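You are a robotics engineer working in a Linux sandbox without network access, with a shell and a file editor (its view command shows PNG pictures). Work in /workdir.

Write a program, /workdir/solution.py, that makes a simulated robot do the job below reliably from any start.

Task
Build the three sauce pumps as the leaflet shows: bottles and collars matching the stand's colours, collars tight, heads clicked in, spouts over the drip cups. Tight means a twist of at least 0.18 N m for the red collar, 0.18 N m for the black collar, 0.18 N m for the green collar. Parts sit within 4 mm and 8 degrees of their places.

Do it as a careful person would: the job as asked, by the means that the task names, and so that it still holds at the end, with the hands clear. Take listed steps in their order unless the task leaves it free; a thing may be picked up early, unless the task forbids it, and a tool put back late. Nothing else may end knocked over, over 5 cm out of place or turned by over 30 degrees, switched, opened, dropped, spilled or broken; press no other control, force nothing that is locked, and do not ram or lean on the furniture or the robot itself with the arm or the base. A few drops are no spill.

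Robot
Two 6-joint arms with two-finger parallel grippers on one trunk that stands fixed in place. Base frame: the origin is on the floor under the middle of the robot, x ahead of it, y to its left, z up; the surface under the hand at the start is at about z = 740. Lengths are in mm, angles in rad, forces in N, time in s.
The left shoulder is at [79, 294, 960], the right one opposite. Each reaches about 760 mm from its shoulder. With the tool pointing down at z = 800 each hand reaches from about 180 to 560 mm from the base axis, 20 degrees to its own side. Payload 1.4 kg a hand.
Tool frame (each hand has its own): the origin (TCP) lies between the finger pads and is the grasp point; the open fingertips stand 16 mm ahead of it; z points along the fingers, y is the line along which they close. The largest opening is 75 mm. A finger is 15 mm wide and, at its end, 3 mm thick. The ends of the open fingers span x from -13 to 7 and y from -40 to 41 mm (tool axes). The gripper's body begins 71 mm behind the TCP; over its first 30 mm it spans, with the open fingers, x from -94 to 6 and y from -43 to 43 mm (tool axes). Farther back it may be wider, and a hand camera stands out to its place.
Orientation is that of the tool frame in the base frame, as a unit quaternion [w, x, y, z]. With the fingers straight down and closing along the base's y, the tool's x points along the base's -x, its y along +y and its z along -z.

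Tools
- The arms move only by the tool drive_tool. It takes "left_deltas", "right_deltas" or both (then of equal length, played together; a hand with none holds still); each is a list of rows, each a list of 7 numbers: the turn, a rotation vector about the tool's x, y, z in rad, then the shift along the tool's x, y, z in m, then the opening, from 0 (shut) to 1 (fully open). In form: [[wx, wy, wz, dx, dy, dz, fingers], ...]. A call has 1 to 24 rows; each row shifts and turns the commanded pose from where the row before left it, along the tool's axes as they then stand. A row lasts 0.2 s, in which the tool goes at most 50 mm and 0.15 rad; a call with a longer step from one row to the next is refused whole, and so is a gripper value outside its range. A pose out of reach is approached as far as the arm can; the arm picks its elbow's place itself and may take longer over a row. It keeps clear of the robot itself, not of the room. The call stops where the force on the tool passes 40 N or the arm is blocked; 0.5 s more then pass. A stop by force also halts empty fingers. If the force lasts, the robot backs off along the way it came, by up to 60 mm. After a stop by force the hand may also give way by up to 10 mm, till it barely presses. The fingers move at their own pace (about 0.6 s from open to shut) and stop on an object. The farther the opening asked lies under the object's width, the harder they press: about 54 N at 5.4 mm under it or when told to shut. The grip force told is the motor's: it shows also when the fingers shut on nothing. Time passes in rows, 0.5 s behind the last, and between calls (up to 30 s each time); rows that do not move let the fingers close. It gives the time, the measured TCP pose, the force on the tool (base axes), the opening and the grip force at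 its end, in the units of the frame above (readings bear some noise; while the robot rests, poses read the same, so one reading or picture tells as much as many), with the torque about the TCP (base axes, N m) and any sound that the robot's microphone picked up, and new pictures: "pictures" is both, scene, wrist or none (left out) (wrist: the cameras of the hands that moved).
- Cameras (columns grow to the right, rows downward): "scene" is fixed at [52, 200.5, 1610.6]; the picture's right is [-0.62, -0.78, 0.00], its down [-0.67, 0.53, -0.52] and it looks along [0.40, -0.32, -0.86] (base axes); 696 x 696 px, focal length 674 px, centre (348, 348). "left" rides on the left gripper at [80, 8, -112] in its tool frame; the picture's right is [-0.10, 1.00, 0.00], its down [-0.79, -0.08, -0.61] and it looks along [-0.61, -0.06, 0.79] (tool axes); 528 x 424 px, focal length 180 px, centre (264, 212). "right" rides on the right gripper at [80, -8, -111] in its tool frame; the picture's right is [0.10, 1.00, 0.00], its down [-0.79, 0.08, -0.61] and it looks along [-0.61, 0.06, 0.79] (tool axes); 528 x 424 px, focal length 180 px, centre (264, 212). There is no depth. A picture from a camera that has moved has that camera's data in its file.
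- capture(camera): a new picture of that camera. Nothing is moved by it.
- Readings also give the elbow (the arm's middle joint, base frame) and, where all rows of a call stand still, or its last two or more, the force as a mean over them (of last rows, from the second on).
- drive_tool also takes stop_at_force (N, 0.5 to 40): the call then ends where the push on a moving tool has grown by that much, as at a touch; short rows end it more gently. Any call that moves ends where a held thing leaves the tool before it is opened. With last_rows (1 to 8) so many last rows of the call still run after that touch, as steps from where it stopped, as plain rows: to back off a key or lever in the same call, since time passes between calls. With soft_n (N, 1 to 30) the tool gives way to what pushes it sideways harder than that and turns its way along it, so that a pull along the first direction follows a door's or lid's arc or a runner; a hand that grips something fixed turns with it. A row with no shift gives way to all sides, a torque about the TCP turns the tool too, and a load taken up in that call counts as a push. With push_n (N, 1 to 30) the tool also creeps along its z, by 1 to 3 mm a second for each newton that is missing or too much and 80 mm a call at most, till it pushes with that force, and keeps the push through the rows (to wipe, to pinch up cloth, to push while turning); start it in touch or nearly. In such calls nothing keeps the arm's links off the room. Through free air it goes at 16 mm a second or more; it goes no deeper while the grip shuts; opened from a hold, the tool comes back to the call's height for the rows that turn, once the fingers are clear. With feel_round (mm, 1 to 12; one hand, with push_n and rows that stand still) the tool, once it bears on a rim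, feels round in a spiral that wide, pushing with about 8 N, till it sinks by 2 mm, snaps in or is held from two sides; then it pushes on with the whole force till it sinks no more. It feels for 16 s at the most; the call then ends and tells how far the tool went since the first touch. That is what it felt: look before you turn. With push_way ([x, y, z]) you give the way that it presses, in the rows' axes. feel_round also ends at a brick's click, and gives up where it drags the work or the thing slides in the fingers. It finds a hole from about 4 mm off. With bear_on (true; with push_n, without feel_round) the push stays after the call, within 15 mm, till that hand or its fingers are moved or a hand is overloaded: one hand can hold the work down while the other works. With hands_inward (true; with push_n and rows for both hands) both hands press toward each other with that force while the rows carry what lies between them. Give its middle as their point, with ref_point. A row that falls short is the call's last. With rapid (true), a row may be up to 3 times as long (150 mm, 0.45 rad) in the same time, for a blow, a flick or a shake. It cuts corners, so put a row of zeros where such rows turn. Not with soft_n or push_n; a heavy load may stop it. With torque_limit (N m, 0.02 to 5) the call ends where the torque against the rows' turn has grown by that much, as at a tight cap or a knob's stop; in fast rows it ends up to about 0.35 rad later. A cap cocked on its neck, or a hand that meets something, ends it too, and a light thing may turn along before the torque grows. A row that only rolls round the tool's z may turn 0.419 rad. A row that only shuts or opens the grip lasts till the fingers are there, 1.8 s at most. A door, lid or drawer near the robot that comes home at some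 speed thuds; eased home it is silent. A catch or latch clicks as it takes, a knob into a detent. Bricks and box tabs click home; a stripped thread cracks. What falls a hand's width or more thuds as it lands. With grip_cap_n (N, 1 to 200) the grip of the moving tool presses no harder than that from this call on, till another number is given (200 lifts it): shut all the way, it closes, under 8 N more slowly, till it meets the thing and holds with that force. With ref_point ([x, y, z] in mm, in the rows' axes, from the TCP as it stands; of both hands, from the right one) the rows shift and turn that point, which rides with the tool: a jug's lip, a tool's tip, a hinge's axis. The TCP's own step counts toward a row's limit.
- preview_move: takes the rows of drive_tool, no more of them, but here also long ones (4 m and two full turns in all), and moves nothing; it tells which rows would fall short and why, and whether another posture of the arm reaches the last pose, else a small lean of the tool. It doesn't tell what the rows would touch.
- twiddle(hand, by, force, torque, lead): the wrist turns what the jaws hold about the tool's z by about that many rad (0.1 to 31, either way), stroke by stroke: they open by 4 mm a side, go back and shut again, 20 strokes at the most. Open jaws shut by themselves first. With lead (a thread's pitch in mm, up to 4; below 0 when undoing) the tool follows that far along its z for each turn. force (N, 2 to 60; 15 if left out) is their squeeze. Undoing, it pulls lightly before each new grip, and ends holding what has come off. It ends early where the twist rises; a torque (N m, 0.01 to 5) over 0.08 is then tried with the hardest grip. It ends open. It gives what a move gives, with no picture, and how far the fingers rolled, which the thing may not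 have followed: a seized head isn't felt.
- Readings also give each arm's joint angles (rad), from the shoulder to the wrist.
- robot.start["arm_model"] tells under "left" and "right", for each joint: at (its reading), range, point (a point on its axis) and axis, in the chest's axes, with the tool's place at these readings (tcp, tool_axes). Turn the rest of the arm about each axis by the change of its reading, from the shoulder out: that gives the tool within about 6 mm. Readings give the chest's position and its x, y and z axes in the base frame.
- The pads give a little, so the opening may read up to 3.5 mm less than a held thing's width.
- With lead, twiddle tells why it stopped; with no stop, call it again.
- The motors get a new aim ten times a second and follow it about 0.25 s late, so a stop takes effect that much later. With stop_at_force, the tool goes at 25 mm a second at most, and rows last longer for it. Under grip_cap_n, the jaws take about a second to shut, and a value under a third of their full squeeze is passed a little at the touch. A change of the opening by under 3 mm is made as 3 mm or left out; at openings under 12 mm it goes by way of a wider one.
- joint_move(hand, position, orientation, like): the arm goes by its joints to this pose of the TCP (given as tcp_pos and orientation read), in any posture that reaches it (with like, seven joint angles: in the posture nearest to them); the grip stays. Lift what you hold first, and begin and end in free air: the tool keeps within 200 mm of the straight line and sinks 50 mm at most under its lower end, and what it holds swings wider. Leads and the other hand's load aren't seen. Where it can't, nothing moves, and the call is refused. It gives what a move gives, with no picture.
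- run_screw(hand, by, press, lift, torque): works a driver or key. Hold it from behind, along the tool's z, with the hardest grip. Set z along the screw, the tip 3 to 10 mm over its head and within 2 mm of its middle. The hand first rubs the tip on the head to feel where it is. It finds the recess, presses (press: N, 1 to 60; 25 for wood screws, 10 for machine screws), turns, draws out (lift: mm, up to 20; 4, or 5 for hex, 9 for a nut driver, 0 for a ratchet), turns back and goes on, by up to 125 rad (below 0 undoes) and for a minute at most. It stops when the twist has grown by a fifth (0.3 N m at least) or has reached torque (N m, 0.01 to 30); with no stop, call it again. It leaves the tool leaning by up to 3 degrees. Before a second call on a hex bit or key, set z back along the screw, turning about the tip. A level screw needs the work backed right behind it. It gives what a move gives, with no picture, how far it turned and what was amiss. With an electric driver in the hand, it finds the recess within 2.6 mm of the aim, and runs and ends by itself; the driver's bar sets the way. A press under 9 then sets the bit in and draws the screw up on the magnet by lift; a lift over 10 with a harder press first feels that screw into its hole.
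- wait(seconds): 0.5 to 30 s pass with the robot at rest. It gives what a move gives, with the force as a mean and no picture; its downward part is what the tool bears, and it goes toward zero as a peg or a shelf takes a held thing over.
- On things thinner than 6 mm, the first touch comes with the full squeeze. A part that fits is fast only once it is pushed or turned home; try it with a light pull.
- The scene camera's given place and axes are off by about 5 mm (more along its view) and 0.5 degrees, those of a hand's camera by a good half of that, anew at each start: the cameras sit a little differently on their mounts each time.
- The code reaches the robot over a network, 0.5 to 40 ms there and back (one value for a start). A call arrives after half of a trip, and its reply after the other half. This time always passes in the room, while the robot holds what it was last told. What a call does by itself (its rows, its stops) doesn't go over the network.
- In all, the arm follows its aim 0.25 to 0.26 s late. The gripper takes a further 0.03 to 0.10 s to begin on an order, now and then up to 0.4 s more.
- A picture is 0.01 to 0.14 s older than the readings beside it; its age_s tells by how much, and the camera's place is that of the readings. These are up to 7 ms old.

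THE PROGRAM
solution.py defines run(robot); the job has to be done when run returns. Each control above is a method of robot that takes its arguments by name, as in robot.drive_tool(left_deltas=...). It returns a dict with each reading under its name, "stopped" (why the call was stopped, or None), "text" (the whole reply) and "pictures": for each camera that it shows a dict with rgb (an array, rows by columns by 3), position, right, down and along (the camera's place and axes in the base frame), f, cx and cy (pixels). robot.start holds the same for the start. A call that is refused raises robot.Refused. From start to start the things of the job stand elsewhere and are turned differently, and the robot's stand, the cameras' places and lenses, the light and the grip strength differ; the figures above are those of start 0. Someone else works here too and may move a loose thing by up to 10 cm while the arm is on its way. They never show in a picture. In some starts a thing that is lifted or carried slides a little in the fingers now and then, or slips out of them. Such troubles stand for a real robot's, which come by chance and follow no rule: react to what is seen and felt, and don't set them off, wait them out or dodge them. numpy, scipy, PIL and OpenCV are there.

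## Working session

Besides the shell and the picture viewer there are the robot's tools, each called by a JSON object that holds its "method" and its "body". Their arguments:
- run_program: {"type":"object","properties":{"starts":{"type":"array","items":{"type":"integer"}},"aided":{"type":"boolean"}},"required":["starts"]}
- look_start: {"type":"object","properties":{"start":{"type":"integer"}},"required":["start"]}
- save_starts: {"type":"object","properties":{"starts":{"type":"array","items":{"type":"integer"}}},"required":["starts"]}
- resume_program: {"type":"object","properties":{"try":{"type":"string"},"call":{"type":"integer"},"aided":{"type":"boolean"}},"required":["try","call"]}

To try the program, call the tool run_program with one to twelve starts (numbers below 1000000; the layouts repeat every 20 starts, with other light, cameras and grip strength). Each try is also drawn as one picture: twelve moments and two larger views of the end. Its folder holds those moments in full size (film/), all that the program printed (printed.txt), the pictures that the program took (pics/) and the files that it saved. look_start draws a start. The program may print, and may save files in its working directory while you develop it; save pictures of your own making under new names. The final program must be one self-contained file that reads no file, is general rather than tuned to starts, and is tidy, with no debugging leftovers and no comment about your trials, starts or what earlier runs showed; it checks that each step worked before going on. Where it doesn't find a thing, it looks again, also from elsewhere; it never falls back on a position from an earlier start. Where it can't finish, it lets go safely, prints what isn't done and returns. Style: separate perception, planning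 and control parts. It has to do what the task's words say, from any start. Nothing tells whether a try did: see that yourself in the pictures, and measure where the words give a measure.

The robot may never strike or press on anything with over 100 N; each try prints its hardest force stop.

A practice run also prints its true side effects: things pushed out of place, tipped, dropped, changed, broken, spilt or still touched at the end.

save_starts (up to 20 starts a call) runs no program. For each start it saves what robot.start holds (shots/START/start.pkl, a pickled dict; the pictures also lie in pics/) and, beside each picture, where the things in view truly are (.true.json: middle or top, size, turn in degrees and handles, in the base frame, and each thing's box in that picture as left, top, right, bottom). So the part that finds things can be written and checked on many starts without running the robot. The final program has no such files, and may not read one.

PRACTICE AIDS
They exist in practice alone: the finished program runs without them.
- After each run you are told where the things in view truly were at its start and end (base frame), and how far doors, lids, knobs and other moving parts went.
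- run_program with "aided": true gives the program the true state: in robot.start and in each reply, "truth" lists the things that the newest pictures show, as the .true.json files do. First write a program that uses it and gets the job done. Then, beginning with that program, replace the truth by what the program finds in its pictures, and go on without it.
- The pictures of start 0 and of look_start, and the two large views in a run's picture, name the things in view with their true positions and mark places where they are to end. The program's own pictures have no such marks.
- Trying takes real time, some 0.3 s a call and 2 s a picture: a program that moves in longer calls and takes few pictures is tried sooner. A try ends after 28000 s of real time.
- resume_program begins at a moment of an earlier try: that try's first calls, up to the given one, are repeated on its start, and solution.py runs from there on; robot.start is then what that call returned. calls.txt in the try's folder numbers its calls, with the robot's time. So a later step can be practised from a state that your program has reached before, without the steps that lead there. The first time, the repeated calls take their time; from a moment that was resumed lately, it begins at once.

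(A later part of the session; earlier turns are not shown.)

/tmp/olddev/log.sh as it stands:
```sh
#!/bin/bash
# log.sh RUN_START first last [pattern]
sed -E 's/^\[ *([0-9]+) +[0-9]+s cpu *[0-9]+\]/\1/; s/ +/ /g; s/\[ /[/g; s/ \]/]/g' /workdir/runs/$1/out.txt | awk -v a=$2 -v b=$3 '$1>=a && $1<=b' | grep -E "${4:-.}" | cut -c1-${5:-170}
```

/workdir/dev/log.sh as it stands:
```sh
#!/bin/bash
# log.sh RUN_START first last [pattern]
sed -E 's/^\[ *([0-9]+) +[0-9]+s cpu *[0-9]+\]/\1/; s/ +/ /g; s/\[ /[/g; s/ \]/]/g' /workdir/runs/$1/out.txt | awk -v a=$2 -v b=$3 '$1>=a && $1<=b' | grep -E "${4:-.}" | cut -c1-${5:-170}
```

View /workdir/pics/m.png

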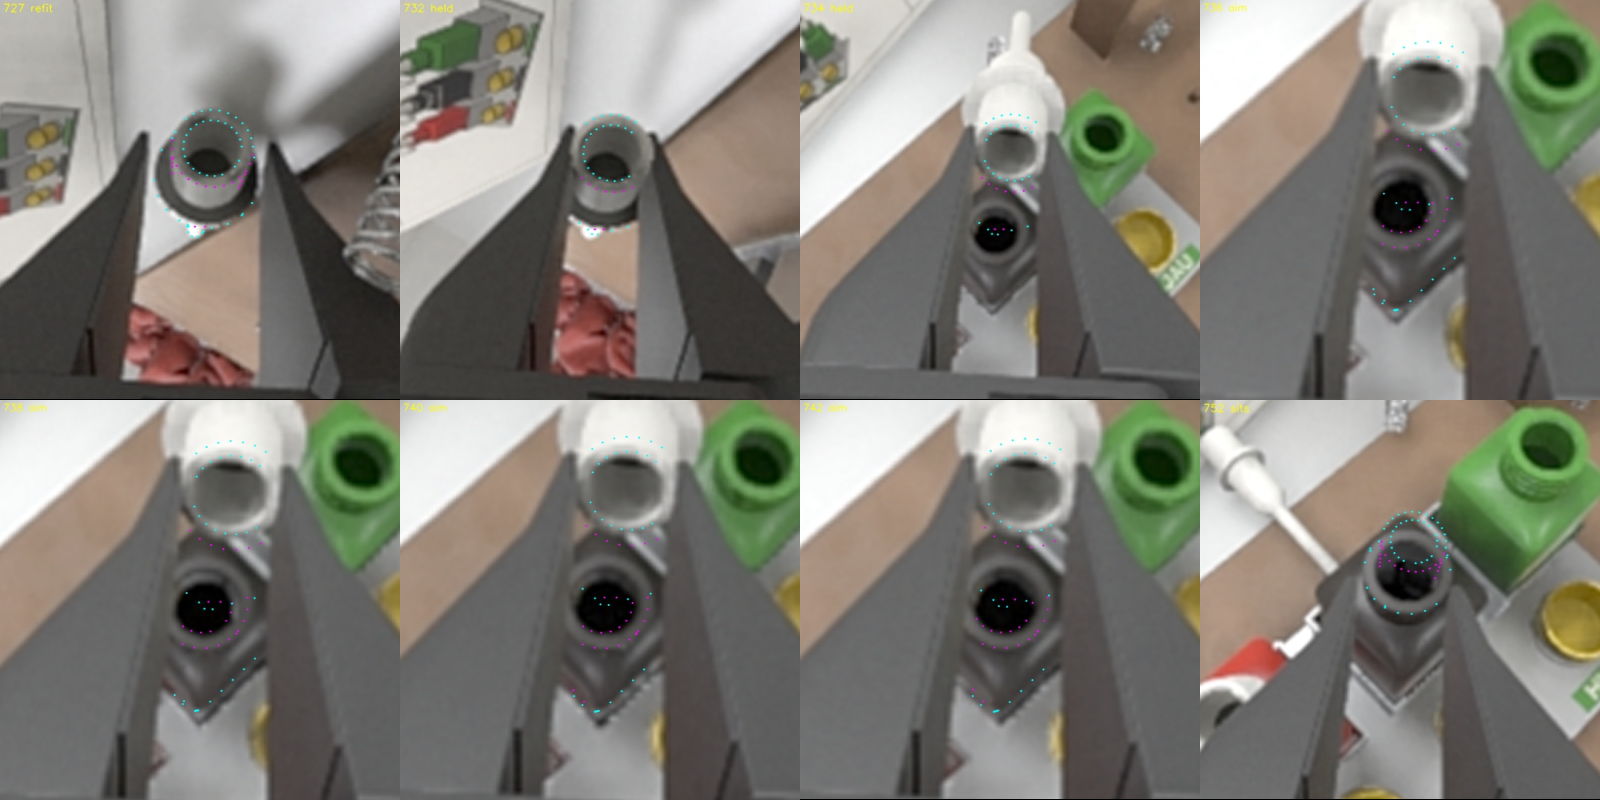

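```bash
cd /workdir && cat src/d_vision.py
```

```text
from c_kinematics import *

# ======================================================================================================================
# Perception: pictures, and fitting models to their edges
# ======================================================================================================================

OPPONENTS = np.array([[1 / 3, 1 / 3, 1 / 3], [1, -1, 0], [0.5, 0.5, -1]], np.float32)
PALETTE = np.array([(150, 150, 150), (125, 92, 70), (190, 40, 35), (70, 145, 55), (45, 43, 42), (185, 150, 40),
                    (205, 205, 198), (150, 150, 150), (205, 203, 192), (0, 0, 0)]) @ OPPONENTS.T
# How far from its expected place a fit accepts an edge, round by round, in pixels.
FINE, MEDIUM, COARSE = (2.5, 1.2, 0.7, 0.6), (3, 1.5, 1, 0.7), (6, 3, 1.5, 1, 0.7)


def contrast_tables():
    """For each pair of materials: the change of colour and grain to look for, and how much its opposite counts."""
    count = len(PALETTE)
    change, opposite = np.zeros((count, count, 4)), np.zeros((count, count))
    for a, b in itertools.product(range(UNKNOWN), repeat=2):
        d = PALETTE[a] - PALETTE[b]
        if norm(d[1:]) > 15:
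            brightness = 0.0 if {a, b} & {GREY, COIL} else 0.5 if BLACK in (a, b) else 0.15
            change[a, b, :3] = unit(d * (brightness, 1, 1))
        elif COIL in (a, b):
            change[a, b, 0] = 0.2 * np.sign(d[0])
        elif abs(d[0]) > 30:
            change[a, b, 0], opposite[a, b] = 0.6 * np.sign(d[0]), 0.5 * (abs(d[0]) < 80)
        else:
            change[a, b, 0], opposite[a, b] = 0.4, 1
        change[a, b, 3] = 0.8 * (int(a == COIL) - int(b == COIL))
    return change, opposite


EDGE_CHANGE, EDGE_OPPOSITE = contrast_tables()


def white_balance(rgb):
    """The gains that make grey things grey. Nothing in the room is blue, so they are the least warm in the picture."""
    pixels = cv2.resize(rgb, None, fx=0.25, fy=0.25, interpolation=cv2.INTER_AREA).reshape(-1, 3).astype(np.float32) + 1
    tints, lit = np.log(pixels / pixels.mean(1, keepdims=True)), (pixels.min(1) > 20) & (pixels.max(1) < 245)
    coolness = np.where(lit, tints[:, 2] - tints[:, 0] - 3 * np.maximum(tints[:, 1] - 0.08, 0), -9)
    cast = np.median(tints[coolness >= np.percentile(coolness, 91)], 0)
    for tolerance in (0.15, 0.12, 0.06):
        grey = lit & (np.ptp(tints - cast, axis=1) < tolerance) & (pixels.mean(1) > 80)
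        if grey.sum() > 50:
            cast = np.median(tints[grey], 0)
    return np.exp(-cast)


def grain_of(rgb):
    """Per pixel: the depth of fine lines and specks, such as a coil shows. A plain edge has none."""
    grey, disc = cv2.cvtColor(rgb, cv2.COLOR_RGB2GRAY), cv2.getStructuringElement(cv2.MORPH_ELLIPSE, (5, 5))
    return cv2.morphologyEx(grey, cv2.MORPH_CLOSE, disc) - cv2.morphologyEx(grey, cv2.MORPH_OPEN, disc)


def picture_pose(picture):
    """Where a picture says that its camera is, in the robot's base frame."""
    u, _, vt = np.linalg.svd(np.c_[picture["right"], picture["down"], picture["along"]])
    return frame(u @ vt, picture["position"])


class View:
    """A picture, its camera's pose, and the parts of the robot that may stand in it."""

    def __init__(self, picture, pose, riders=(), others=()):
        self.rgb, self.pose = np.asarray(picture["rgb"], np.uint8), pose
        self.focal, self.centre = picture["f"], np.array([picture["cx"], picture["cy"]]) - 0.5
        self.size = np.array(self.rgb.shape[1::-1])
        self.gain = white_balance(self.rgb)
        self.riders, self.others = list(riders), list(others)
        self.grain = grain_of(self.rgb)
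        self.near_hand = self.covered(self.own_hand, 2)

    @property
    def eye(self):
        return self.pose[:3, 3]

    @property
    def own_hand(self):
        """riders are given in the camera's frame and go with it; others stand in the room."""
        return [Body(b.shape, self.pose @ b.pose) for b in self.riders]

    @property
    def robot(self):
        return self.own_hand + self.others

    def balanced(self):
        return self.rgb * self.gain

    def project(self, points, pose=None):
        local = apply(inverse(self.pose if pose is None else pose), points)
        return local[..., :2] / np.maximum(local[..., 2:], 1e-3) * self.focal + self.centre, local[..., 2]

    def rays(self, pixels):
        return np.c_[(pixels - self.centre) / self.focal, np.ones(len(pixels))] @ self.pose[:3, :3].T

    def inside(self, pixels, depth, border=3):
        return (depth > 15) & ((pixels > border) & (pixels < self.size - 1 - border)).all(-1)

    def colours(self, pixels):
        """Brightness, red against green, yellow against blue and grain at a table of places."""
        low = np.clip(pixels.min((0, 1)).astype(int) - 3, 0, self.size - 2)
        high = np.clip(pixels.max((0, 1)).astype(int) + 5, low + 2, self.size)
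        window = slice(low[1], high[1]), slice(low[0], high[0])
        opponents = cv2.transform(self.rgb[window].astype(np.float32), OPPONENTS * self.gain)
        patch = np.dstack([opponents, self.grain[window]])
        return sample(cv2.GaussianBlur(patch, (0, 0), 0.6), pixels - low, cv2.INTER_CUBIC)

    def covered(self, bodies, grow=0):
        """Mask of the pixels in which these bodies stand."""
        mask = np.zeros(self.rgb.shape[:2], np.uint8)
        for body in bodies:
            for solid in body.shape.solids:
                local = in_front(apply(inverse(self.pose) @ body.pose, solid.corners))
                if len(local) > 2:
                    pixels = np.clip(local[:, :2] / local[:, 2:] * self.focal + self.centre, -1e4, 1e4)
                    cv2.fillConvexPoly(mask, cv2.convexHull(np.round(pixels * 4).astype(np.int32)), 1, shift=2)
        return cv2.dilate(mask, np.ones((2 * grow + 1,) * 2, np.uint8)) > 0


def in_front(corners, near=10.0):
    """The corners of a convex solid in a camera's frame, cut off just before the lens."""
    front, back = corners[corners[:, 2] >= near], corners[corners[:, 2] < near]
    a, b = front[:, None], back[None]
    return np.vstack([front, (a + (b - a) * (a[..., 2:] - near) / (a[..., 2:] - b[..., 2:])).reshape(-1, 3)])


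def sample(image, pixels, how=cv2.INTER_LINEAR):
    """The image's values at a table of places."""
    return cv2.remap(image, pixels.astype(np.float32), None, how, borderMode=cv2.BORDER_REPLICATE)


def edge_points(body, eye):
    """Points on a body's edges and outlines, their directions, and which of them exist from this eye."""
    edges = body.shape.edges
    points, directions = apply(body.pose, edges[:, :3]), edges[:, 3:6] @ body.pose[:3, :3].T
    rod = edges[:, 6] > 0
    found = [(points[~rod], directions[~rod], np.ones((~rod).sum(), bool))]
    middle, axis, radius, slope = points[rod], directions[rod], edges[rod, 6:7], edges[rod, 7:8]
    height = np.sum((eye - middle) * axis, -1, keepdims=True)
    toward = eye - middle - height * axis
    cosine = np.clip((radius + slope * height) / np.maximum(norm(toward)[:, None], 1e-6), -1, 1)
    for side in (1, -1):
        outward = cosine * unit(toward) + side * np.sqrt(1 - cosine ** 2) * np.cross(axis, unit(toward))
        found.append((middle + radius * outward, unit(axis + slope * outward), np.abs(cosine[:, 0]) < 0.97))
    return [np.concatenate(column) for column in zip(*found)]


class Edges:
    """The edge samples of some bodies that a view should show, with the materials on either side of them."""

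    def __init__(self, view, bodies, scene):
        points, directions, exists = map(np.concatenate, zip(*[edge_points(b, view.eye) for b in bodies]))
        pixels, depth = view.project(points)
        index = np.flatnonzero(exists & view.inside(pixels, depth))
        index = index[~view.near_hand[tuple(np.round(pixels[index, ::-1]).astype(int).T)]]
        cells = np.floor(np.c_[pixels[index] / 2.5, points[index] / 12]) @ (1, 1e3, 1e6, 1e8, 1e10)
        index = index[np.unique(cells, return_index=True)[1]]
        points, pixels, depth = points[index], pixels[index], depth[index]
        tangents = unit(view.project(points + 0.5 * directions[index])[0] - pixels)
        normals = tangents[:, ::-1] * (-1, 1)
        aside = normals * np.maximum(0.8, 0.6 * view.focal / depth)[:, None]
        hit, material, _ = first_hits(list(scene) + view.robot, view.eye,
                                      view.rays(np.vstack([pixels, pixels + aside, pixels - aside])),
                                      np.repeat([0.5, 0, 0], len(pixels)))
        sides = material.reshape(3, -1)[1:].T
        seen = (hit[:len(pixels)] > depth - 1) & (sides != UNKNOWN).all(1)
        self.view, self.index, self.sides = view, index[seen], sides[seen]
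        self.points, self.pixels, self.normals = points[seen], pixels[seen], normals[seen]
        self.telling = self.sides[:, 0] != self.sides[:, 1]

    def __len__(self):
        return len(self.points)

    def search(self, reach):
        """Offsets along each normal at which the picture has an edge of the right kind, and its strength there."""
        steps = np.arange(-reach - 1, reach + 1.01, 0.5)
        if not len(self):
            return np.zeros((2, 0, len(steps) - 4))
        lines = self.pixels[:, None] + steps[:, None] * self.normals[:, None]
        tangents = (self.normals[:, ::-1] * (1, -1))[:, None]
        profile = self.view.colours(np.vstack([lines - tangents, lines, lines + tangents]))
        profile = profile.reshape(3, len(self), len(steps), -1).mean(0)
        rise = np.einsum("ntc,nc->nt", profile[:, 2:] - profile[:, :-2], EDGE_CHANGE[tuple(self.sides.T)])
        rise = np.maximum(rise, -rise * EDGE_OPPOSITE[tuple(self.sides.T)][:, None])
        before, here, after = rise[:, :-2], rise[:, 1:-1], rise[:, 2:]
        peak = (here > before) & (here >= after) & (here > 0)
        offsets = steps[2:-2] + 0.25 * peak * (before - after) / np.minimum(before - 2 * here + after, -1e-6)
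        return offsets, here * peak * np.where(self.telling, 1, 0.5)[:, None]

    def jacobian(self, pivot):
        """How far each sample goes along its normal for a small turn about the pivot and a shift of its body."""
        local = apply(inverse(self.view.pose), self.points)
        slope = np.c_[self.normals, -np.sum(self.normals * local[:, :2], -1) / local[:, 2]]
        slope = slope * self.view.focal / local[:, 2:] @ self.view.pose[:3, :3].T
        return np.c_[np.cross(self.points - pivot, slope), slope]


def match(offsets, strengths, expected, width):
    """For each sample: the way to the best edge near where it is expected, and how well that agrees (0 to 1)."""
    agreement = strengths ** 2 / (strengths ** 2 + 25) * np.exp(-0.5 * ((offsets - expected[:, None]) / width) ** 2)
    best = (np.arange(len(offsets)), (agreement * np.sqrt(strengths)).argmax(1))
    return offsets[best] - expected, agreement[best]


@dataclass
class Fit:
    pose: np.ndarray
    information: np.ndarray
    count: int = 0
    support: float = 0.0

    @property
    def usable(self):
        return self.support > 0.2 and self.count > 8

    @property
    def good(self):
        return self.support > 0.25 and self.count > 15

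    @property
    def merit(self):
        """Unlike the support, this gains nothing from edges being hidden."""
        return self.count * (self.support - 0.3)


def fit_pose(pose, pivot_in_pose, covariance, measure, widths):
    """Moves a pose from its guess till edges agree. measure(pose, pivot) gives pairs of Edges and their Jacobian."""
    guess, prior = pose, np.linalg.inv(covariance)
    fit = Fit(pose, np.zeros((6, 6)))
    for width in widths:
        pivot = apply(pose, pivot_in_pose)
        pairs = [(edges, jacobian) for edges, jacobian in measure(pose, pivot) if len(edges)]
        if not pairs:
            break
        offsets, strengths = map(np.concatenate, zip(*[edges.search(np.ceil(2.5 * width)) for edges, _ in pairs]))
        jacobian, telling = np.vstack([j for _, j in pairs]), np.concatenate([edges.telling for edges, _ in pairs])
        drift, step = pose_step(guess @ shift(pivot_in_pose), pose @ shift(pivot_in_pose)), np.zeros(6)
        for _ in range(6):
            miss, agreement = match(offsets, strengths, jacobian @ step, width)
            weights = agreement * (telling | (width < 2.5)) / width ** 2
            information = jacobian.T @ (jacobian * weights[:, None])
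            step = step + np.linalg.solve(information + prior, jacobian.T @ (weights * miss) - prior @ (drift + step))
        pose = step_pose(pose, step, pivot)
        fit = Fit(pose, information, int(telling.sum()), agreement[telling].sum() / max(telling.sum(), 1))
    return fit


def spread(turn, way):
    return np.diag(np.repeat([turn, way], 3) ** 2.0)


def fit_camera(view, landmarks, scene, covariance, widths, pivot=np.zeros(3)):
    """Corrects a view's pose by the edges of things whose places are known."""
    def measure(pose, about):
        view.pose = pose
        edges = Edges(view, landmarks, scene)
        return [(edges, -edges.jacobian(about))]

    fit = fit_pose(view.pose, pivot, covariance, measure, widths)
    view.pose = fit.pose
    return fit


def fit_body(views, body, scene, covariance, widths, pivot=None, along=()):
    """The pose near the body's at which its edges agree best with the views.

    scene holds the other bodies, and along those that move as one with it.
    """
    def measure(pose, about):
        trials = [Body(b.shape, pose @ inverse(body.pose) @ b.pose) for b in (body, *along)]
        found = [Edges(view, trials, list(scene) + trials) for view in views]
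        return [(edges, edges.jacobian(about)) for edges in found]

    return fit_pose(body.pose, body.shape.centre if pivot is None else pivot, covariance, measure, widths)


def brownness(view):
    """Per pixel, from -1 to 1: whether it has the board's colour; 0 where the robot stands."""
    red, green, blue = cv2.split(cv2.GaussianBlur(view.balanced(), (0, 0), 1.0) + 3)
    warm, yellow = np.log(red / green), np.log(green / blue)
    brown = (warm > 0.14) & (warm < 0.55) & (yellow > 0.1) & (yellow < 0.55)
    return np.where(view.covered(view.robot, 2), 0, np.where(brown, 1, -1)).astype(np.float32)


def board_probes():
    """Points on and around the board, and whether they are brown (1) or not (-1)."""
    x, y = np.meshgrid(np.arange(-210.0, 211, 20), np.arange(-410.0, 411, 20))
    on_board = (np.abs(x) < BOARD_HALF[0]) & (np.abs(y) < BOARD_HALF[1])
    on_stand = (x > -55) & (x < 95) & (np.abs(y) < 125)
    points = np.stack([x, y, np.where(on_stand, PLATE_Z, 0)], -1).reshape(-1, 3)
    return points, np.where(on_board & ~on_stand, 1.0, -1.0).ravel()


def board_agreement(view, brown, poses):
    """For each of these camera poses: how well the brown in the picture lies where the board would."""
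    points, sign = board_probes()
    pixels, depth = view.project(points, poses)
    value = sample(brown, pixels) * view.inside(pixels, depth, 0)
    return np.where(sign > 0, np.where(value < 0, 0.6 * value, value), -np.maximum(value, 0)).sum(-1)


def search_camera(view, covariance, pivot=np.zeros(3)):
    """Brings a view's pose near to the truth when its guess may be far off."""
    random = np.random.default_rng(0)
    brown = cv2.GaussianBlur(brownness(view), (0, 0), 1.5)
    anchor, prior = view.pose @ shift(pivot), np.linalg.inv(covariance)
    mean, scatter = np.zeros(6), covariance
    for _ in range(7):
        steps = np.vstack([mean, random.multivariate_normal(mean, scatter, 250)])
        poses = frame(rot(steps[:, :3]) @ anchor[:3, :3], anchor[:3, 3] + steps[:, 3:]) @ shift(-pivot)
        score = board_agreement(view, brown, poses) - 1.5 * np.einsum("ni,ij,nj->n", steps, prior, steps)
        best = np.argsort(-score)[:20]
        mean, scatter = steps[best].mean(0), 1.3 * np.cov(steps[best].T) + 0.002 * covariance
    view.pose = poses[best[0]]


def find_board(view):
    """The robot's base frame as seen from the board, from a view whose pose is given in the base frame."""
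    brown = cv2.GaussianBlur(brownness(view), (0, 0), 3)
    best = np.array([480.0, -100.0, 0.0])
    for reach, count in (((240, 360, 0.6), (13, 19, 7)), ((40, 40, 0.15), (9, 9, 7)), ((10, 10, 0.04), (7, 7, 7))):
        grid = np.stack(np.meshgrid(*[np.linspace(-r, r, n) for r, n in zip(reach, count)]), -1).reshape(-1, 3) + best
        bases = inverse(upright(np.c_[grid[:, :2], np.full(len(grid), BOARD_IN_BASE_Z)], grid[:, 2]))
        score = np.concatenate([board_agreement(view, brown, part @ view.pose) for part in np.array_split(bases, 8)])
        best, base = grid[score.argmax()], bases[score.argmax()]
    return base
```

```bash
cd /workdir && cat src/f_detect.py
```

```text
from e_world import *

# ======================================================================================================================
# Perception: finding the loose things
# ======================================================================================================================


STAR = np.array([way for way in itertools.product((-1, 0, 1), repeat=3) if any(way)], float)
SURE_MERIT = 1.6


def ramp(value, low, high):
    return np.clip((value - low) / (high - low), 0, 1)


def blurred(image, sigma):
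    return cv2.GaussianBlur(np.asarray(image, np.float32), (0, 0), sigma)


def edge_slopes(level):
    """Per pixel: the way in which the level rises, of about unit length at any clear edge."""
    slope = np.dstack(np.gradient(level)[::-1])
    return slope / (norm(slope)[..., None] + np.float32(0.02))


def edge_score(slopes, normals):
    """From -1 to 1: whether these slopes are those of edges with these normals."""
    return np.abs(np.sum(slopes * normals, -1)) - np.abs(np.sum(slopes * normals[..., ::-1] * (1, -1), -1))


def find_leaflet(views):
    """The leaflet as a body, from the step in brightness along its outline; None if it does not show."""
    t = np.linspace(-0.92, 0.92, 12)
    u, v = np.r_[t, t, -1 + 0 * t, 1 + 0 * t], np.r_[0 * t, 1 + 0 * t, 0.5 + t / 2, 0.5 + t / 2]
    outward = np.repeat([[0, -1], [0, 1], [-1, 0], [1, 0]], len(t), 0) / (LEAFLET_HALF, LEAFLET_LENGTH)
    pairs = np.vstack([leaflet_face(*(np.c_[u, v] + way * outward).T) for way in (-8, 8)])
    paper = []
    for view in views:
        level = cv2.morphologyEx(np.log(view.balanced().min(-1) + 10), cv2.MORPH_CLOSE, np.ones((5, 5)))
        paper.append(np.where(view.covered(view.robot + FIXTURE, 3), np.nan, blurred(level, 1)).astype(np.float32))

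    def score(places):
        points, total = apply(upright(np.c_[places[:, :2], np.full(len(places), TABLE_Z)], places[:, 2]), pairs), 0
        for view, level in zip(views, paper):
            pixels, depth = view.project(points)
            inner, outer = np.split(np.where(view.inside(pixels, depth), sample(level, pixels), np.nan), 2, 1)
            total = total + np.nansum(np.clip(inner - outer, -0.05, 0.15), 1)
        return total

    grid = np.stack(np.meshgrid(np.arange(140.0, 320, 8), np.arange(-330.0, 331, 8), np.arange(-0.5, 0.51, 0.04)), -1)
    grid = grid.reshape(-1, 3)
    best = grid[np.concatenate([score(part) for part in np.array_split(grid, 8)]).argmax()]
    leaflet = Body(leaflet_shape(), upright((best[0], best[1], TABLE_Z), best[2]))
    fit = fit_body(views, leaflet, FIXTURE, np.diag(np.r_[3e-4, 3e-4, 0.03, 8, 8, 0.1] ** 2), (5, 3, 1.5, 1))
    return Body(leaflet.shape, fit.pose) if fit.support > 0.4 and fit.count > 40 else None


def render(view, bodies, step=2):
    """Depth and material of these bodies and the table, at every step-th pixel."""
    rows, columns = np.mgrid[:view.size[1] // step, :view.size[0] // step]
    rays = view.rays(np.c_[columns.ravel(), rows.ravel()] * step + (step - 1) / 2)
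    covered = view.covered(bodies, 1)[::step, ::step][:rows.shape[0], :rows.shape[1]].ravel()
    depth, material = np.full(len(rays), np.inf), np.zeros(len(rays), int)
    depth[covered], material[covered], _ = first_hits(bodies, view.eye, rays[covered])
    return depth.reshape(rows.shape), material.reshape(rows.shape)


def local_level(image, weight, sigma):
    """The smooth level of an image among the weighted pixels; small things that stand out are left out of it."""
    small, weight = (cv2.resize(a.astype(np.float32), None, fx=0.25, fy=0.25, interpolation=cv2.INTER_AREA)
                     for a in (image * weight, weight))
    small, trust = small / np.maximum(weight, 1e-6), weight
    for tolerance in (0.12, 0.06, 0.04):
        level = blurred(small * trust, sigma / 4) / np.maximum(blurred(trust, sigma / 4), 1e-6)
        trust = weight / (1 + ((small - level) / tolerance) ** 4)
    return cv2.resize(level, image.shape[::-1], interpolation=cv2.INTER_LINEAR)


class Evidence:
    """For each material and pixel of a view: whether a part of it shows there (-1 to 1), and how much that says."""

    def __init__(self, view, bodies):
        self.view = view
        depth, behind = render(view, bodies)
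        self.depth, self.behind = (cv2.resize(a, tuple(view.size), interpolation=cv2.INTER_NEAREST)
                                   for a in (np.minimum(depth, 1e4).astype(np.float32), behind.astype(np.uint8)))
        self.free = ~view.covered(view.robot, 3)
        self.on_table = self.depth > 9e3
        red, green, blue = cv2.split(np.log(blurred(view.balanced(), 0.7) + 6))
        self.warm, self.yellow, light = red - green, green - blue, (red + green + blue) / 3
        board = (self.behind == BROWN) & self.free & (np.abs(self.warm - 0.3) < 0.15)
        self.light = light - (np.percentile(light[board], 70) if board.sum() > 300 else 4.6)
        self.neutral = 1 - ramp(np.hypot(self.warm, self.yellow), 0.14, 0.26)

    def near(self, mask, pixels):
        return cv2.dilate(mask.astype(np.uint8), np.ones((2 * pixels + 1,) * 2, np.uint8)) > 0

    def _coloured(self, material):
        if material == YELLOW:
            return ramp(self.yellow, 0.45, 0.7) * (1 - ramp(self.warm, 0.45, 0.6)) * ramp(self.warm, -0.1, 0.05)
        return ramp(self.warm, 0.5, 0.75) if material == RED else ramp(-self.warm, 0.15, 0.35)

    def _black(self):
        colourless = 1 - ramp(np.hypot(self.warm, self.yellow) + 0.12 * self.light, 0.12, 0.24)
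        share = colourless * ramp(-self.light, -0.1, 0.3)
        return share, np.where((self.behind == GREY) & ~self.on_table & (share > 0.3), 0.1, 1)

    def _white(self):
        table = self.on_table & self.free & (self.neutral > 0.5) & (self.light > -0.1)
        tint = self.warm + self.yellow
        stands_out = self.light - local_level(self.light, table, 14) + tint - local_level(tint, table, 20)
        on_board = self.neutral * ramp(self.light, -0.25, 0.1)
        share = np.where(self.on_table, self.neutral * (0.3 * ramp(np.abs(stands_out), 0.03, 0.1) +
                                                        0.7 * ramp(stands_out, 0.03, 0.12)), on_board)
        unclear = self.near(self.on_table, 1) & self.near(~self.on_table, 1) | (self.behind == GREY) & ~self.on_table
        return share, np.where(unclear & (self.neutral > 0.5), 0, np.where(self.on_table, 0.6, 1))

    def _coil(self):
        level = self.view.balanced().mean(-1)
        speckle = blurred(np.abs(level - cv2.medianBlur(level, 5)), 1.0)
        plain = self.free & ((self.behind == BROWN) | self.on_table)
        speckle = speckle / max(np.median(speckle[plain]), 0.25)
        borders = cv2.morphologyEx(self.behind, cv2.MORPH_GRADIENT, np.ones((5, 5), np.uint8)) > 0
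        greyer = 1 - ramp(self.warm + self.yellow, 0.25, 0.5)
        share = np.where(self.on_table, 1, greyer) * ramp(speckle, 1.4, 3.2)
        return share, np.where((borders | ~plain) & (share > 0.3), 0.03, 1)

    def votes(self, material):
        """Weighted vote, weight and depth of what is known, as the channels of one image."""
        if material in (RED, GREEN, YELLOW):
            share, weight = self._coloured(material), 1.0
        else:
            share, weight = {BLACK: self._black, WHITE: self._white, COIL: self._coil}[material]()
        unclear = self.near(self.behind == material, 1) | self.near(np.isin(self.behind, (PAPER, UNKNOWN)), 3)
        weight = weight * self.free * np.where(unclear, share < 0.3, 1)
        weight = weight * (1 - 0.7 * sum(self._coloured(m) for m in (RED, GREEN, YELLOW) if m != material).clip(0, 1))
        return cv2.merge([np.asarray(a, np.float32) for a in ((2 * share - 1) * weight, weight, self.depth)])

    def plumb_edges(self):
        """Like votes, for edges that may be plumb in the room and that nothing known accounts for."""
        view, up = self.view, self.view.pose[2, :3]
        plumb = unit(up[:2] * view.focal - up[2] * (np.dstack(np.indices(self.light.shape)[::-1]) - view.centre))
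        slope = edge_slopes(blurred(self.light, 0.7))
        borders = cv2.morphologyEx(self.behind, cv2.MORPH_GRADIENT, np.ones((5, 5), np.uint8)) > 0
        weight = self.free & ~borders & (self.behind != PAPER)
        return cv2.merge([np.asarray(a, np.float32) for a in (edge_score(slope, plumb[..., ::-1] * (1, -1)) * weight,
                                                              weight, self.depth)])

    def read(self, image, points):
        """The weighted vote and the weight at a table of points: less for far ones, and none for hidden ones."""
        view = self.view
        local = cv2.transform(points, inverse(view.pose)[:3].astype(np.float32))
        depth = np.maximum(local[..., 2], 1)
        pixels = local[..., :2] * (np.float32(view.focal) / depth)[..., None] + view.centre.astype(np.float32)
        found = cv2.remap(image, pixels, None, cv2.INTER_NEAREST)
        sharpness = (depth > 15) * (depth < found[..., 2] + 3) / (1 + (depth / np.float32(1.6 * view.focal)) ** 2)
        return found[..., :2] * sharpness[..., None]


class Cloud:
    """How much some views agree, from -1 to 1, that the points of a grid lie within parts of one material."""

    def __init__(self, evidence, material, low, high, step):
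        self.low, self.step = np.asarray(low, float), step
        self.points = np.stack(np.meshgrid(*[np.arange(a, b, step, dtype=np.float32) for a, b in zip(low, high)],
                                           indexing="ij"), -1)
        table = self.points.reshape(len(self.points), -1, 3)
        total = sum(seen.read(seen.votes(material), table) for seen in evidence).reshape(self.points.shape[:3] + (2,))
        self.values = total[..., 0] / (total[..., 1] + 0.35)

    def at(self, points):
        places = np.moveaxis((points - self.low) / self.step, -1, 0)
        return ndimage.map_coordinates(self.values, places, order=1, cval=-1.0)

    def clear(self, body, margin):
        """Takes the votes out of and around a body."""
        corners = (apply(body.pose, body.shape.corners) - self.low) / self.step
        block = tuple(slice(max(int(a) - 3, 0), max(int(b) + 4, 0)) for a, b in zip(corners.min(0), corners.max(0)))
        values = self.values[block]
        distance = body.distance(self.points[block].reshape(-1, 3), margin + 1).reshape(values.shape)
        values[distance < margin] = np.minimum(values[distance < margin], 0)
        values[distance < -1.5] = -1

    def peaks(self, size, count):
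        smooth = ndimage.gaussian_filter(self.values, 0.45 * size / self.step, mode="constant", cval=-1)
        found = np.nonzero((smooth == ndimage.maximum_filter(smooth, 5)) & (smooth > 0.02))
        return self.points[found][np.argsort(-smooth[found])[:count]].astype(float)

    def likeness(self, kind, poses):
        """How well a part at each pose fills the votes, stands out from them, and could lie still."""
        filled = self.at(apply(poses, kind.core)).mean(-1) - np.maximum(self.at(apply(poses, kind.halo)), 0).mean(-1)
        resting = np.exp(40 * (kind.nearest_rest(poses)[..., 2] - 1))
        resting = resting * np.where(poses[..., 2, 2] > 0.9, 2 if kind.stands else 1, 1)
        return filled + 0.08 * resting - 0.02 * np.clip(np.abs(kind.hover(poses)) - 1, 0, 8)

    def matches(self, kind, peak, random):
        """The few poses about a peak at which a part of this kind is most likely, with their likeness."""
        turns = Rotation.random(400 if kind.turns == 0 else 1500, random).as_matrix()
        poses = frame(turns, peak - turns @ kind.anchor)
        poses = np.concatenate([poses, shift(-kind.hover(poses)[:, None] * EZ) @ poses])
        poses, found = poses[np.argsort(-self.likeness(kind, poses))[:200]], []
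        while len(poses) and len(found) < 4:
            pose = poses[0]
            unlike = poses[:, :3, 2] @ pose[:3, 2] < 0.7
            poses = poses[unlike | (poses[:, :3, 0] @ pose[:3, 0] < 0.7) & (kind.turns == 1)]
            for scale in 0.75 ** np.arange(9):
                steps = np.vstack([np.zeros(6), random.normal(size=(50, 6))]) * scale * np.repeat([0.22, 5], 3)
                trials = pose @ shift(kind.anchor) @ frame(rot(steps[:, :3]), steps[:, 3:]) @ shift(-kind.anchor)
                likeness = self.likeness(kind, trials)
                pose = trials[likeness.argmax()]
            found.append((likeness.max(), kind, pose))
        return found


def find_heaps(world, views, low, high):
    """Bodies about what is coloured and too big to be a part, such as a cloth."""
    scene, heaps = world.bodies(), []
    evidence = [Evidence(view, scene) for view in views]
    clouds = [Cloud(evidence, material, low, high, 8.0) for material in (RED, GREEN, YELLOW)]
    for cloud, part in itertools.product(clouds, world.parts):
        cloud.clear(part, 12)
    labels, count = ndimage.label(ndimage.binary_opening(np.max([cloud.values for cloud in clouds], 0) > 0.3))
    for points in (clouds[0].points[labels == k + 1] for k in range(count)):
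        if len(points) > 800:
            shape, cells = Shape(UNKNOWN), np.floor(points[:, :2] / 64)
            for cell in np.unique(cells, axis=0):
                inside = points[(cells == cell).all(1)]
                inside = np.vstack([inside, inside * (1, 1, 0) + TABLE_Z * EZ])
                outer = inside[np.unique((inside @ unit(STAR).T).argmax(0))]
                shape.hull(*[outer + 5 * way for way in np.vstack([np.eye(3), -np.eye(3)])])
            heaps.append(Body(shape.finish(), np.eye(4)))
    return heaps


def best_views(views, body, count):
    """The views that show the most of a body."""
    def worth(view):
        pixels, depth = view.project(body.middle)
        shown = view.inside(pixels, depth, -30) and len(Edges(view, [body], FIXTURE + [body]))
        return shown * view.focal / (abs(depth) + 100)

    worths = np.array([worth(view) for view in views])
    return [views[k] for k in np.argsort(-worths)[:count] if worths[k] > 0]


def laid_to_rest(kind, pose):
    """The nearest pose at which the part lies still on the ground, or stands plumb in a holder."""
    pose = turned(pose, rot_between(kind.nearest_rest(pose), EZ), apply(pose, kind.anchor))
    hover = kind.hover(pose)
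    if kind is TUBE and pose[2, 2] > 0.9 and norm(IN_RACK - pose[:3, 3]).min() < 9:
        return shift((IN_RACK[0, 2] - pose[2, 3]) * EZ) @ pose
    return shift(-hover * EZ) @ pose if hover < 4 else pose


def standing_on(up):
    """A turn after which this direction points up."""
    return rot_between(up, EZ) if up[2] > -0.9 else rot(np.pi * EX)


def flipped(kind, pose):
    return turned(pose, rot(np.pi * pose[:3, 0]), apply(pose, kind.shape.centre if kind is TUBE else kind.anchor))


def spun(pose, count):
    """The pose turned about its own axis, in so many steps all round."""
    return pose @ upright(np.zeros(3), np.arange(1, count) * 2 * np.pi / count)


def plausibility(kind, fit):
    """The support of a fit, less much if the part is sunk in the ground, or is made to stand and is upside down."""
    return fit.support - 0.25 * (kind.stands and fit.pose[2, 2] < -0.5) - 0.4 * ramp(-kind.hover(fit.pose), 3, 10)


def may_lean(kind, pose, scene):
    """Whether a part at this pose is near a step in the ground, or near something that could prop it up."""
    skin, props = apply(pose, kind.skin), [body for body in scene if body is not FIXTURE[0]]
    return np.ptp(ground(skin)) > 0 or min(body.distance(skin, 6).min() for body in props) < 5


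def fit_part(views, part, scene, turn, way, widths):
    """The best fit near the part's pose; one at rest is preferred to a free one that is hardly better.

    A spring that stands rights itself, and its ragged end would pass for a lean.
    """
    free = fit_body(views, part, scene, spread(turn, way), widths)
    resting = laid_to_rest(part.kind, free.pose)
    if gap_between(resting, free.pose)[1] > max(2.5 * turn, 12 * DEG):
        return free
    level = fit_body(views, Body(part.shape, resting), scene, np.diag(np.r_[0.004, 0.004, turn, way, way, 0.4] ** 2),
                     widths[-3:])
    level.support += 0.03
    on_end = part.kind is SPRING and abs(resting[2, 2]) > 0.9
    lead = 0.35 if on_end else 0 if may_lean(part.kind, level.pose, scene) else 0.09
    return free if free.support > level.support + lead else level


def outline_matches(views, scene, kind, peak):
    """The few poses at rest about a peak at which a part's outlines lie best on edges that are unexplained so far."""
    blurs = [0.5 + 1.2 * view.focal / norm(view.eye - peak) for view in views]
    slopes = [edge_slopes(blurred(np.log(view.balanced().mean(-1) + 10), blur)) for view, blur in zip(views, blurs)]
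    found = []
    offsets = np.mgrid[-21:22:3.0, -21:22:3.0, :1].reshape(3, -1).T
    for up in kind.rests:
        spins = 1 if kind.turns == 0 and abs(up[2]) == 1 else 24
        for turn in rot_about(EZ, np.arange(spins) * 2 * np.pi / spins) @ standing_on(up):
            poses = frame(turn, peak + offsets - turn @ kind.anchor)
            poses = shift(-kind.hover(poses)[:, None] * EZ) @ poses
            body, total, count = Body(kind.shape, poses[len(poses) // 2]), 0, 40
            for view, slope in zip(views, slopes):
                edges = Edges(view, [body], scene + [body])
                if len(edges):
                    steep = sample(slope, view.project(edges.points + (poses - body.pose)[:, None, :3, 3])[0])
                    total, count = total + edge_score(steep, edges.normals).sum(1), count + len(edges)
            found.append((np.max(total) / count, poses[np.argmax(total)]))
    return [(kind, pose) for _, pose in sorted(found, key=lambda entry: -entry[0])[:3]]


def best_match(views, scene, cloud, options, peak):
    """The merit, the fit and the kind of the part that best explains a peak; options are its likely kinds and poses."""
    def judged(kind, pose):
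        fit = fit_part(near, Part(kind, pose), scene, 0.2, 4, MEDIUM)
        return 2 * plausibility(kind, fit) + cloud.likeness(kind, fit.pose), fit, kind

    near, rivals = best_views(views, Part(*options[0]), 7), options + [(options[0][0], flipped(*options[0]))]
    rivals += [(kind, turn) for kind, pose in rivals if kind is HEAD for turn in spun(pose, 2)]
    results = [judged(*rival) for rival in rivals]
    if max(merit for merit, _, _ in results) < SURE_MERIT:
        kinds = dict.fromkeys(kind for kind, _ in options if kind is not SPRING)
        results += [judged(*rival) for kind in kinds for rival in outline_matches(near, scene, kind, peak)]
    return max(results, key=lambda result: result[0])


def is_credible(world, cloud, part, fit, merit):
    """Whether a part that has been fitted is taken to be there; more is asked where one was sought in vain before."""
    kind, skin = part.kind, apply(part.pose, part.kind.skin)
    doubts = sum(norm(part.middle - place) < 15 for place in world.doubted)
    known = any((other.distance(apply(part.pose, kind.core), 1) < 0).mean() > 0.35
                for other in world.parts if other.kind.material == kind.material)
    afloat = kind.hover(part.pose) > 30 and min(body.distance(skin, 9).min() for body in world.bodies()) > 6
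    plain = kind is SPRING and cloud.likeness(kind, part.pose) < 0.3
    return merit > 1 + 0.15 * doubts and fit.support > 0.3 and fit.count > 75 and not (known or afloat or plain)


def find_parts(world, views, wanted, low, high):
    """Adds to the world those of the wanted kinds, all of one material, that the views show; the surest first."""
    def consider(merit, fit, kind):
        part = Part(kind, fit.pose)
        part.faint = merit < SURE_MERIT
        part.debug = (merit, fit.support, fit.count, [])  #dbg
        if kind in wanted and is_credible(world, cloud, part, fit, weighed(merit, fit)):
            world.parts.append(part)
            wanted.remove(kind)
            cloud.clear(part, 6)
            P('  found', part.kind, part.middle, 'up', part.pose[2, 2], np.array(part.debug[:2]) * 10, fit.count, tell_truth(part))  #dbg
        else:  #dbg
            world.rejected.append(part)  #dbg

    def weighed(merit, fit):
        return merit + min(fit.merit / 300, 0.3)

    wanted, faint, random = list(wanted), [], np.random.default_rng(0)
    cloud = Cloud([Evidence(view, world.bodies()) for view in views], wanted[0].material, low, high, 4.0)
    for body in world.bodies():
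        cloud.clear(body, 0)
    groups = [([option for kind in dict.fromkeys(wanted) for option in cloud.matches(kind, peak, random)], peak)
              for peak in cloud.peaks(wanted[0].thickness, 7 + 2 * len(wanted))]
    while wanted and groups:
        groups = [(sorted(((cloud.likeness(kind, pose), kind, pose) for _, kind, pose in options if kind in wanted),
                          key=lambda option: -option[0]), peak) for options, peak in groups]
        groups = sorted((group for group in groups if group[0]), key=lambda group: group[0][0][0])
        if not groups or groups[-1][0][0][0] < -0.15:
            break
        options, peak = groups.pop()
        options = [option[1:] for option in options[:4] if option[0] > options[0][0] - 0.25]
        result = best_match(views, world.bodies(), cloud, options, peak)
        if result[0] < SURE_MERIT:
            faint.append(result)
        else:
            consider(*result)
    for result in sorted(faint, key=lambda result: -weighed(*result[:2])):
        consider(*result)


def standing_places(world, views, low, high):
    """The few places between two corners at which a tube on its tip would best account for plumb edges."""
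    feet = np.stack(np.meshgrid(np.arange(low[0], high[0], 2.5), np.arange(low[1], high[1], 2.5), [0.0]), -1)[:, :, 0]
    feet[..., 2], total = ground(feet), 0
    rods = TUBE.shape.edges[(TUBE.shape.edges[:, 6] > 0) & (TUBE.shape.edges[:, 7] == 0)][::2]
    for seen in (Evidence(view, world.bodies()) for view in views):
        image, aside = seen.plumb_edges(), unit(np.cross(EZ, feet - seen.view.eye))
        for rod, side in itertools.product(rods, (1, -1)):
            total = total + seen.read(image, np.float32(feet + rod[:3] + side * rod[6] * aside))
    score = total[..., 0] / (total[..., 1] + len(rods))
    peaks = score == ndimage.maximum_filter(score, 9)
    P('  standing', *[np.r_[p[:2], 100 * s] for p, s in sorted(zip(feet[peaks], score[peaks]), key=lambda e: -e[1])[:4]])  #dbg
    return feet[peaks][np.argsort(-score[peaks])[:7]]


def find_upright_tubes(world, views, places):
    """An upright tube hardly stands out from the table behind it, so each of these places is tried by outlines."""
    for tube in (Part(TUBE, upright(place)) for place in places):
        near = best_views(views, tube, 7)
        if near and TUBE in world.missing() and all(norm(part.middle - tube.middle) > 30 for part in world.parts):
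            fit = fit_part(near, tube, world.bodies(), 0.03, 1.3, (2, 1, 0.7))
            P('  upright', tube.middle, fit.count, fit.support * 100)  #dbg
            if fit.count > 120 and fit.support > 0.44:
                world.parts.append(Part(TUBE, fit.pose))
                world.parts[-1].debug = (2, fit.support, fit.count, [])  #dbg
                P('  found upright', tube.middle, fit.support)  #dbg


def find_missing(world, views, low, high, names=tuple(FITTINGS)):
    """Adds to the world the missing parts, of these names, that the views show between two corners."""
    for name in ("bottle", "drip cup", "collar", "tube", "spring"):
        if name == TUBE.name and name in names and TUBE in world.missing():
            find_upright_tubes(world, views, [*IN_RACK, *standing_places(world, views, low, high)])
        missing = [kind for kind in world.missing() if kind.name in names]
        missing = [kind for kind in missing if kind.name == name or (name, kind) == ("tube", HEAD)]
        for material in dict.fromkeys(kind.material for kind in missing):
            find_parts(world, views, [kind for kind in missing if kind.material == material], low, high)
```

```bash
cd /workdir && cat dev/scramble.py; grep -n -E "thud|stopped" runs/053_start242/replies.txt runs/053_start243/replies.txt | cut -c1-200 | head; dev/log.sh 053_start242 0 330 "PLAN|SCRAMBLE" 150 | tail -32
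```

```text
"""practice only: the robot first rearranges the parts, then a fresh job begins"""
from m_job import *
import m_job,dbg,synth
def rearrange(job,rng,count=13):
    W,H,C=job.world,job.hands,job.control; synth.pool()
    parts=[p for p in W.parts if job.hands.router(p).cost_of_taking()<4]
    parts=sorted(parts,key=lambda p:rng.random()*(1 if p.kind in (TUBE,SPRING,HEAD) else 2.2))[:count]
    def move(part):
        others=[o for o in W.parts if o is not part]
        for _ in range(4):
            t=synth.draw(W,part.kind,rng,others,False); pose=t.pose
            if part.kind is TUBE and rng.random()<.7:
                tip=pose[:3,3]*(1,1,0); tip[2]=ground(tip)+1; up=frame(rot(np.r_[rng.normal(0,3*DEG,2),0]),tip)
                if clearances(apply(up,TUBE.skin)[apply(up,TUBE.skin)[:,2]>12],W.bodies([part]),9).min()>6: pose=up
            if part.kind.stands and abs(pose[2,2])>.5: pose=upright(pose[:3,3],heading(pose[:3,0])); pose=shift(-part.kind.hover(pose)*EZ)@pose
            rises=(2,) if part.kind.stands or part.kind is SPRING and rng.random()<.7 else (2,20,50,90)
            goals=[Berth(shift(r*EZ)@pose,cost=r/12) for r in rises]
            router=H.router(part,goals)
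            if router._search(router.grips,W.arms,berth_of(part),150)[0]<12: break
        else: return
        hold=H.carry(router); arm=hold.arm; dbg.P('SCRAMBLE',part.kind,'to',apply(hold.part_pose,part.shape.centre),'up',pose[2,2])
        C.settle(arm,shift(hold.part_way)@hold.tool,2,1); C.glide(arm,hold.tool); C.release(arm,hold.opening); C.glide(arm,shift(hold.hand_way)@arm.tool)
        part.pose=t.pose
    for part in parts:
        job.attempt(job.empty_hands)
        if part in W.parts: job.attempt(move,part)
    job.attempt(job.empty_hands)
    for a in W.arms: job.persist(C.park,a); C.set_fingers(a,75)
    C.rest(W.arms[0],4)
def fresh(R):
    start=dict(R.last); start['pictures']={c:R.capture(camera=c)['pictures'][c] for c in ('scene','left','right')}; R.start=start
    dbg.P('FRESH JOB'); Job(R).run()
def run(R):
    job=Job(R); job.lookout.survey(); rearrange(job,np.random.default_rng(dbg.start_number())); fresh(R)
runs/053_start242/replies.txt:143:217 drive_tool {} | right joints allow a turn about the tool's z of: [3.665, -0.349] heard: thud
runs/053_start243/replies.txt:157:242 drive_tool {} | left joints allow a turn about the tool's z of: [2.443, -1.745] stops so far: 1, the hardest at 44 N stopped in row 2 (left hand): the force on th
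runs/053_start243/replies.txt:340:530 drive_tool {} | right joints allow a turn about the tool's z of: [0.349, -3.84] heard: thud, thud, thud stops so far: 1, the hardest at 44 N
111 PLAN leave green bottle [106.83 249.41 92.08] 1.21 l(198,244,95 w32 tilt50)
113 SCRAMBLE green bottle to [204.81 240.46 44.02] up 1.0
118 PLAN take drip cup [-144.61 117.99 9.89] 0.17 l(-145,118,22 w45 tilt0) l(-146,112,24 w45 tilt0)
131 PLAN leave drip cup [-145.26 118. 51.5] 0.17 l(-146,112,24 w44 tilt0)
133 SCRAMBLE drip cup to [-145.36 112.04 12.] up 1.0
138 PLAN take head [-90.99 -343.96 9.86] 3.12 r(-96,-330,22 w8 tilt23) r(-45,-398,14 w8 tilt24)
152 PLAN leave head [-100.09 -344.05 53.47] 0.64 r(-45,-399,13 w8 tilt23)
154 SCRAMBLE head to [-58.64 -404.07 1.89] up 0.0
159 PLAN take head [-39.75 -188.94 10.22] 2.82 r(-51,-155,26 w28 tilt22) r(-87,-190,28 w28 tilt21)
171 PLAN leave head [-84.33 -190.24 39.67] 0.64 r(-89,-190,27 w28 tilt22)
173 SCRAMBLE head to [-64.37 -217.96 11.89] up 0.0
177 PLAN take head [-123.58 -97.85 10.25] 1.32 r(-108,-101,21 w8 tilt8) r(-123,-340,26 w8 tilt0)
190 PLAN leave head [-123.92 -99.38 53.57] 0.17 r(-123,-340,26 w8 tilt1)
192 SCRAMBLE head to [-117.31 -325. 15.86] up 0.0
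197 PLAN take tube [-127.86 -252.14 11.71] 1.7 r(-105,-299,25 w21 tilt23) r(-189,-59,107 w21 tilt57)
210 PLAN leave tube [-126.71 -253.25 55.85] 1.41 r(-189,-59,107 w20 tilt58)
213 SCRAMBLE tube to [-187.58 -55.06 52.66] up 1.0
218 PLAN take drip cup [-176.46 202.86 5.28] 0.25 l(-180,203,17 w45 tilt9) l(-187,214,14 w45 tilt20)
232 PLAN leave drip cup [-175.76 203.09 47.29] 0.24 l(-187,215,13 w44 tilt20)
234 SCRAMBLE drip cup to [-186.76 214.31 2.] up 1.0
238 PLAN take spring [41.15 -157.28 18.1] 0.17 r(41,-158,31 w14 tilt0) r(20,-354,33 w14 tilt0)
252 PLAN leave spring [39.79 -155.7 60.22] 0.17 r(20,-354,31 w14 tilt0)
255 SCRAMBLE spring to [20.5 -355.48 20.] up -1.0
260 PLAN take red collar [-60.14 179.93 8.69] 0.62 l(-60,181,20 w41 tilt0) l(-102,224,22 w41 tilt0)
274 PLAN leave red collar [-59.12 179.08 51.28] 0.28 l(-104,222,20 w42 tilt1)
276 SCRAMBLE red collar to [-102.6 222.92 10.] up 1.0
281 PLAN take tube [125. -309.93 66.76] 1.26 r(124,-311,121 w21 tilt40) r(120,-40,117 w21 tilt39)
295 PLAN leave tube [124.48 -309.81 174.69] 0.47 r(119,-40,115 w20 tilt40)
298 SCRAMBLE tube to [123.27 -37.96 62.56] up 1.0
302 PLAN take tube [84.16 -216.92 12.21] 4.07 r(65,-224,20 w8 tilt38) r(-4,-209,22 w8 tilt38)
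315 PLAN leave tube [84.08 -217.26 53.58] 0.93 r(-4,-209,21 w8 tilt39)
317 SCRAMBLE tube to [6.17 -192.06 13.82] up 0.13
```

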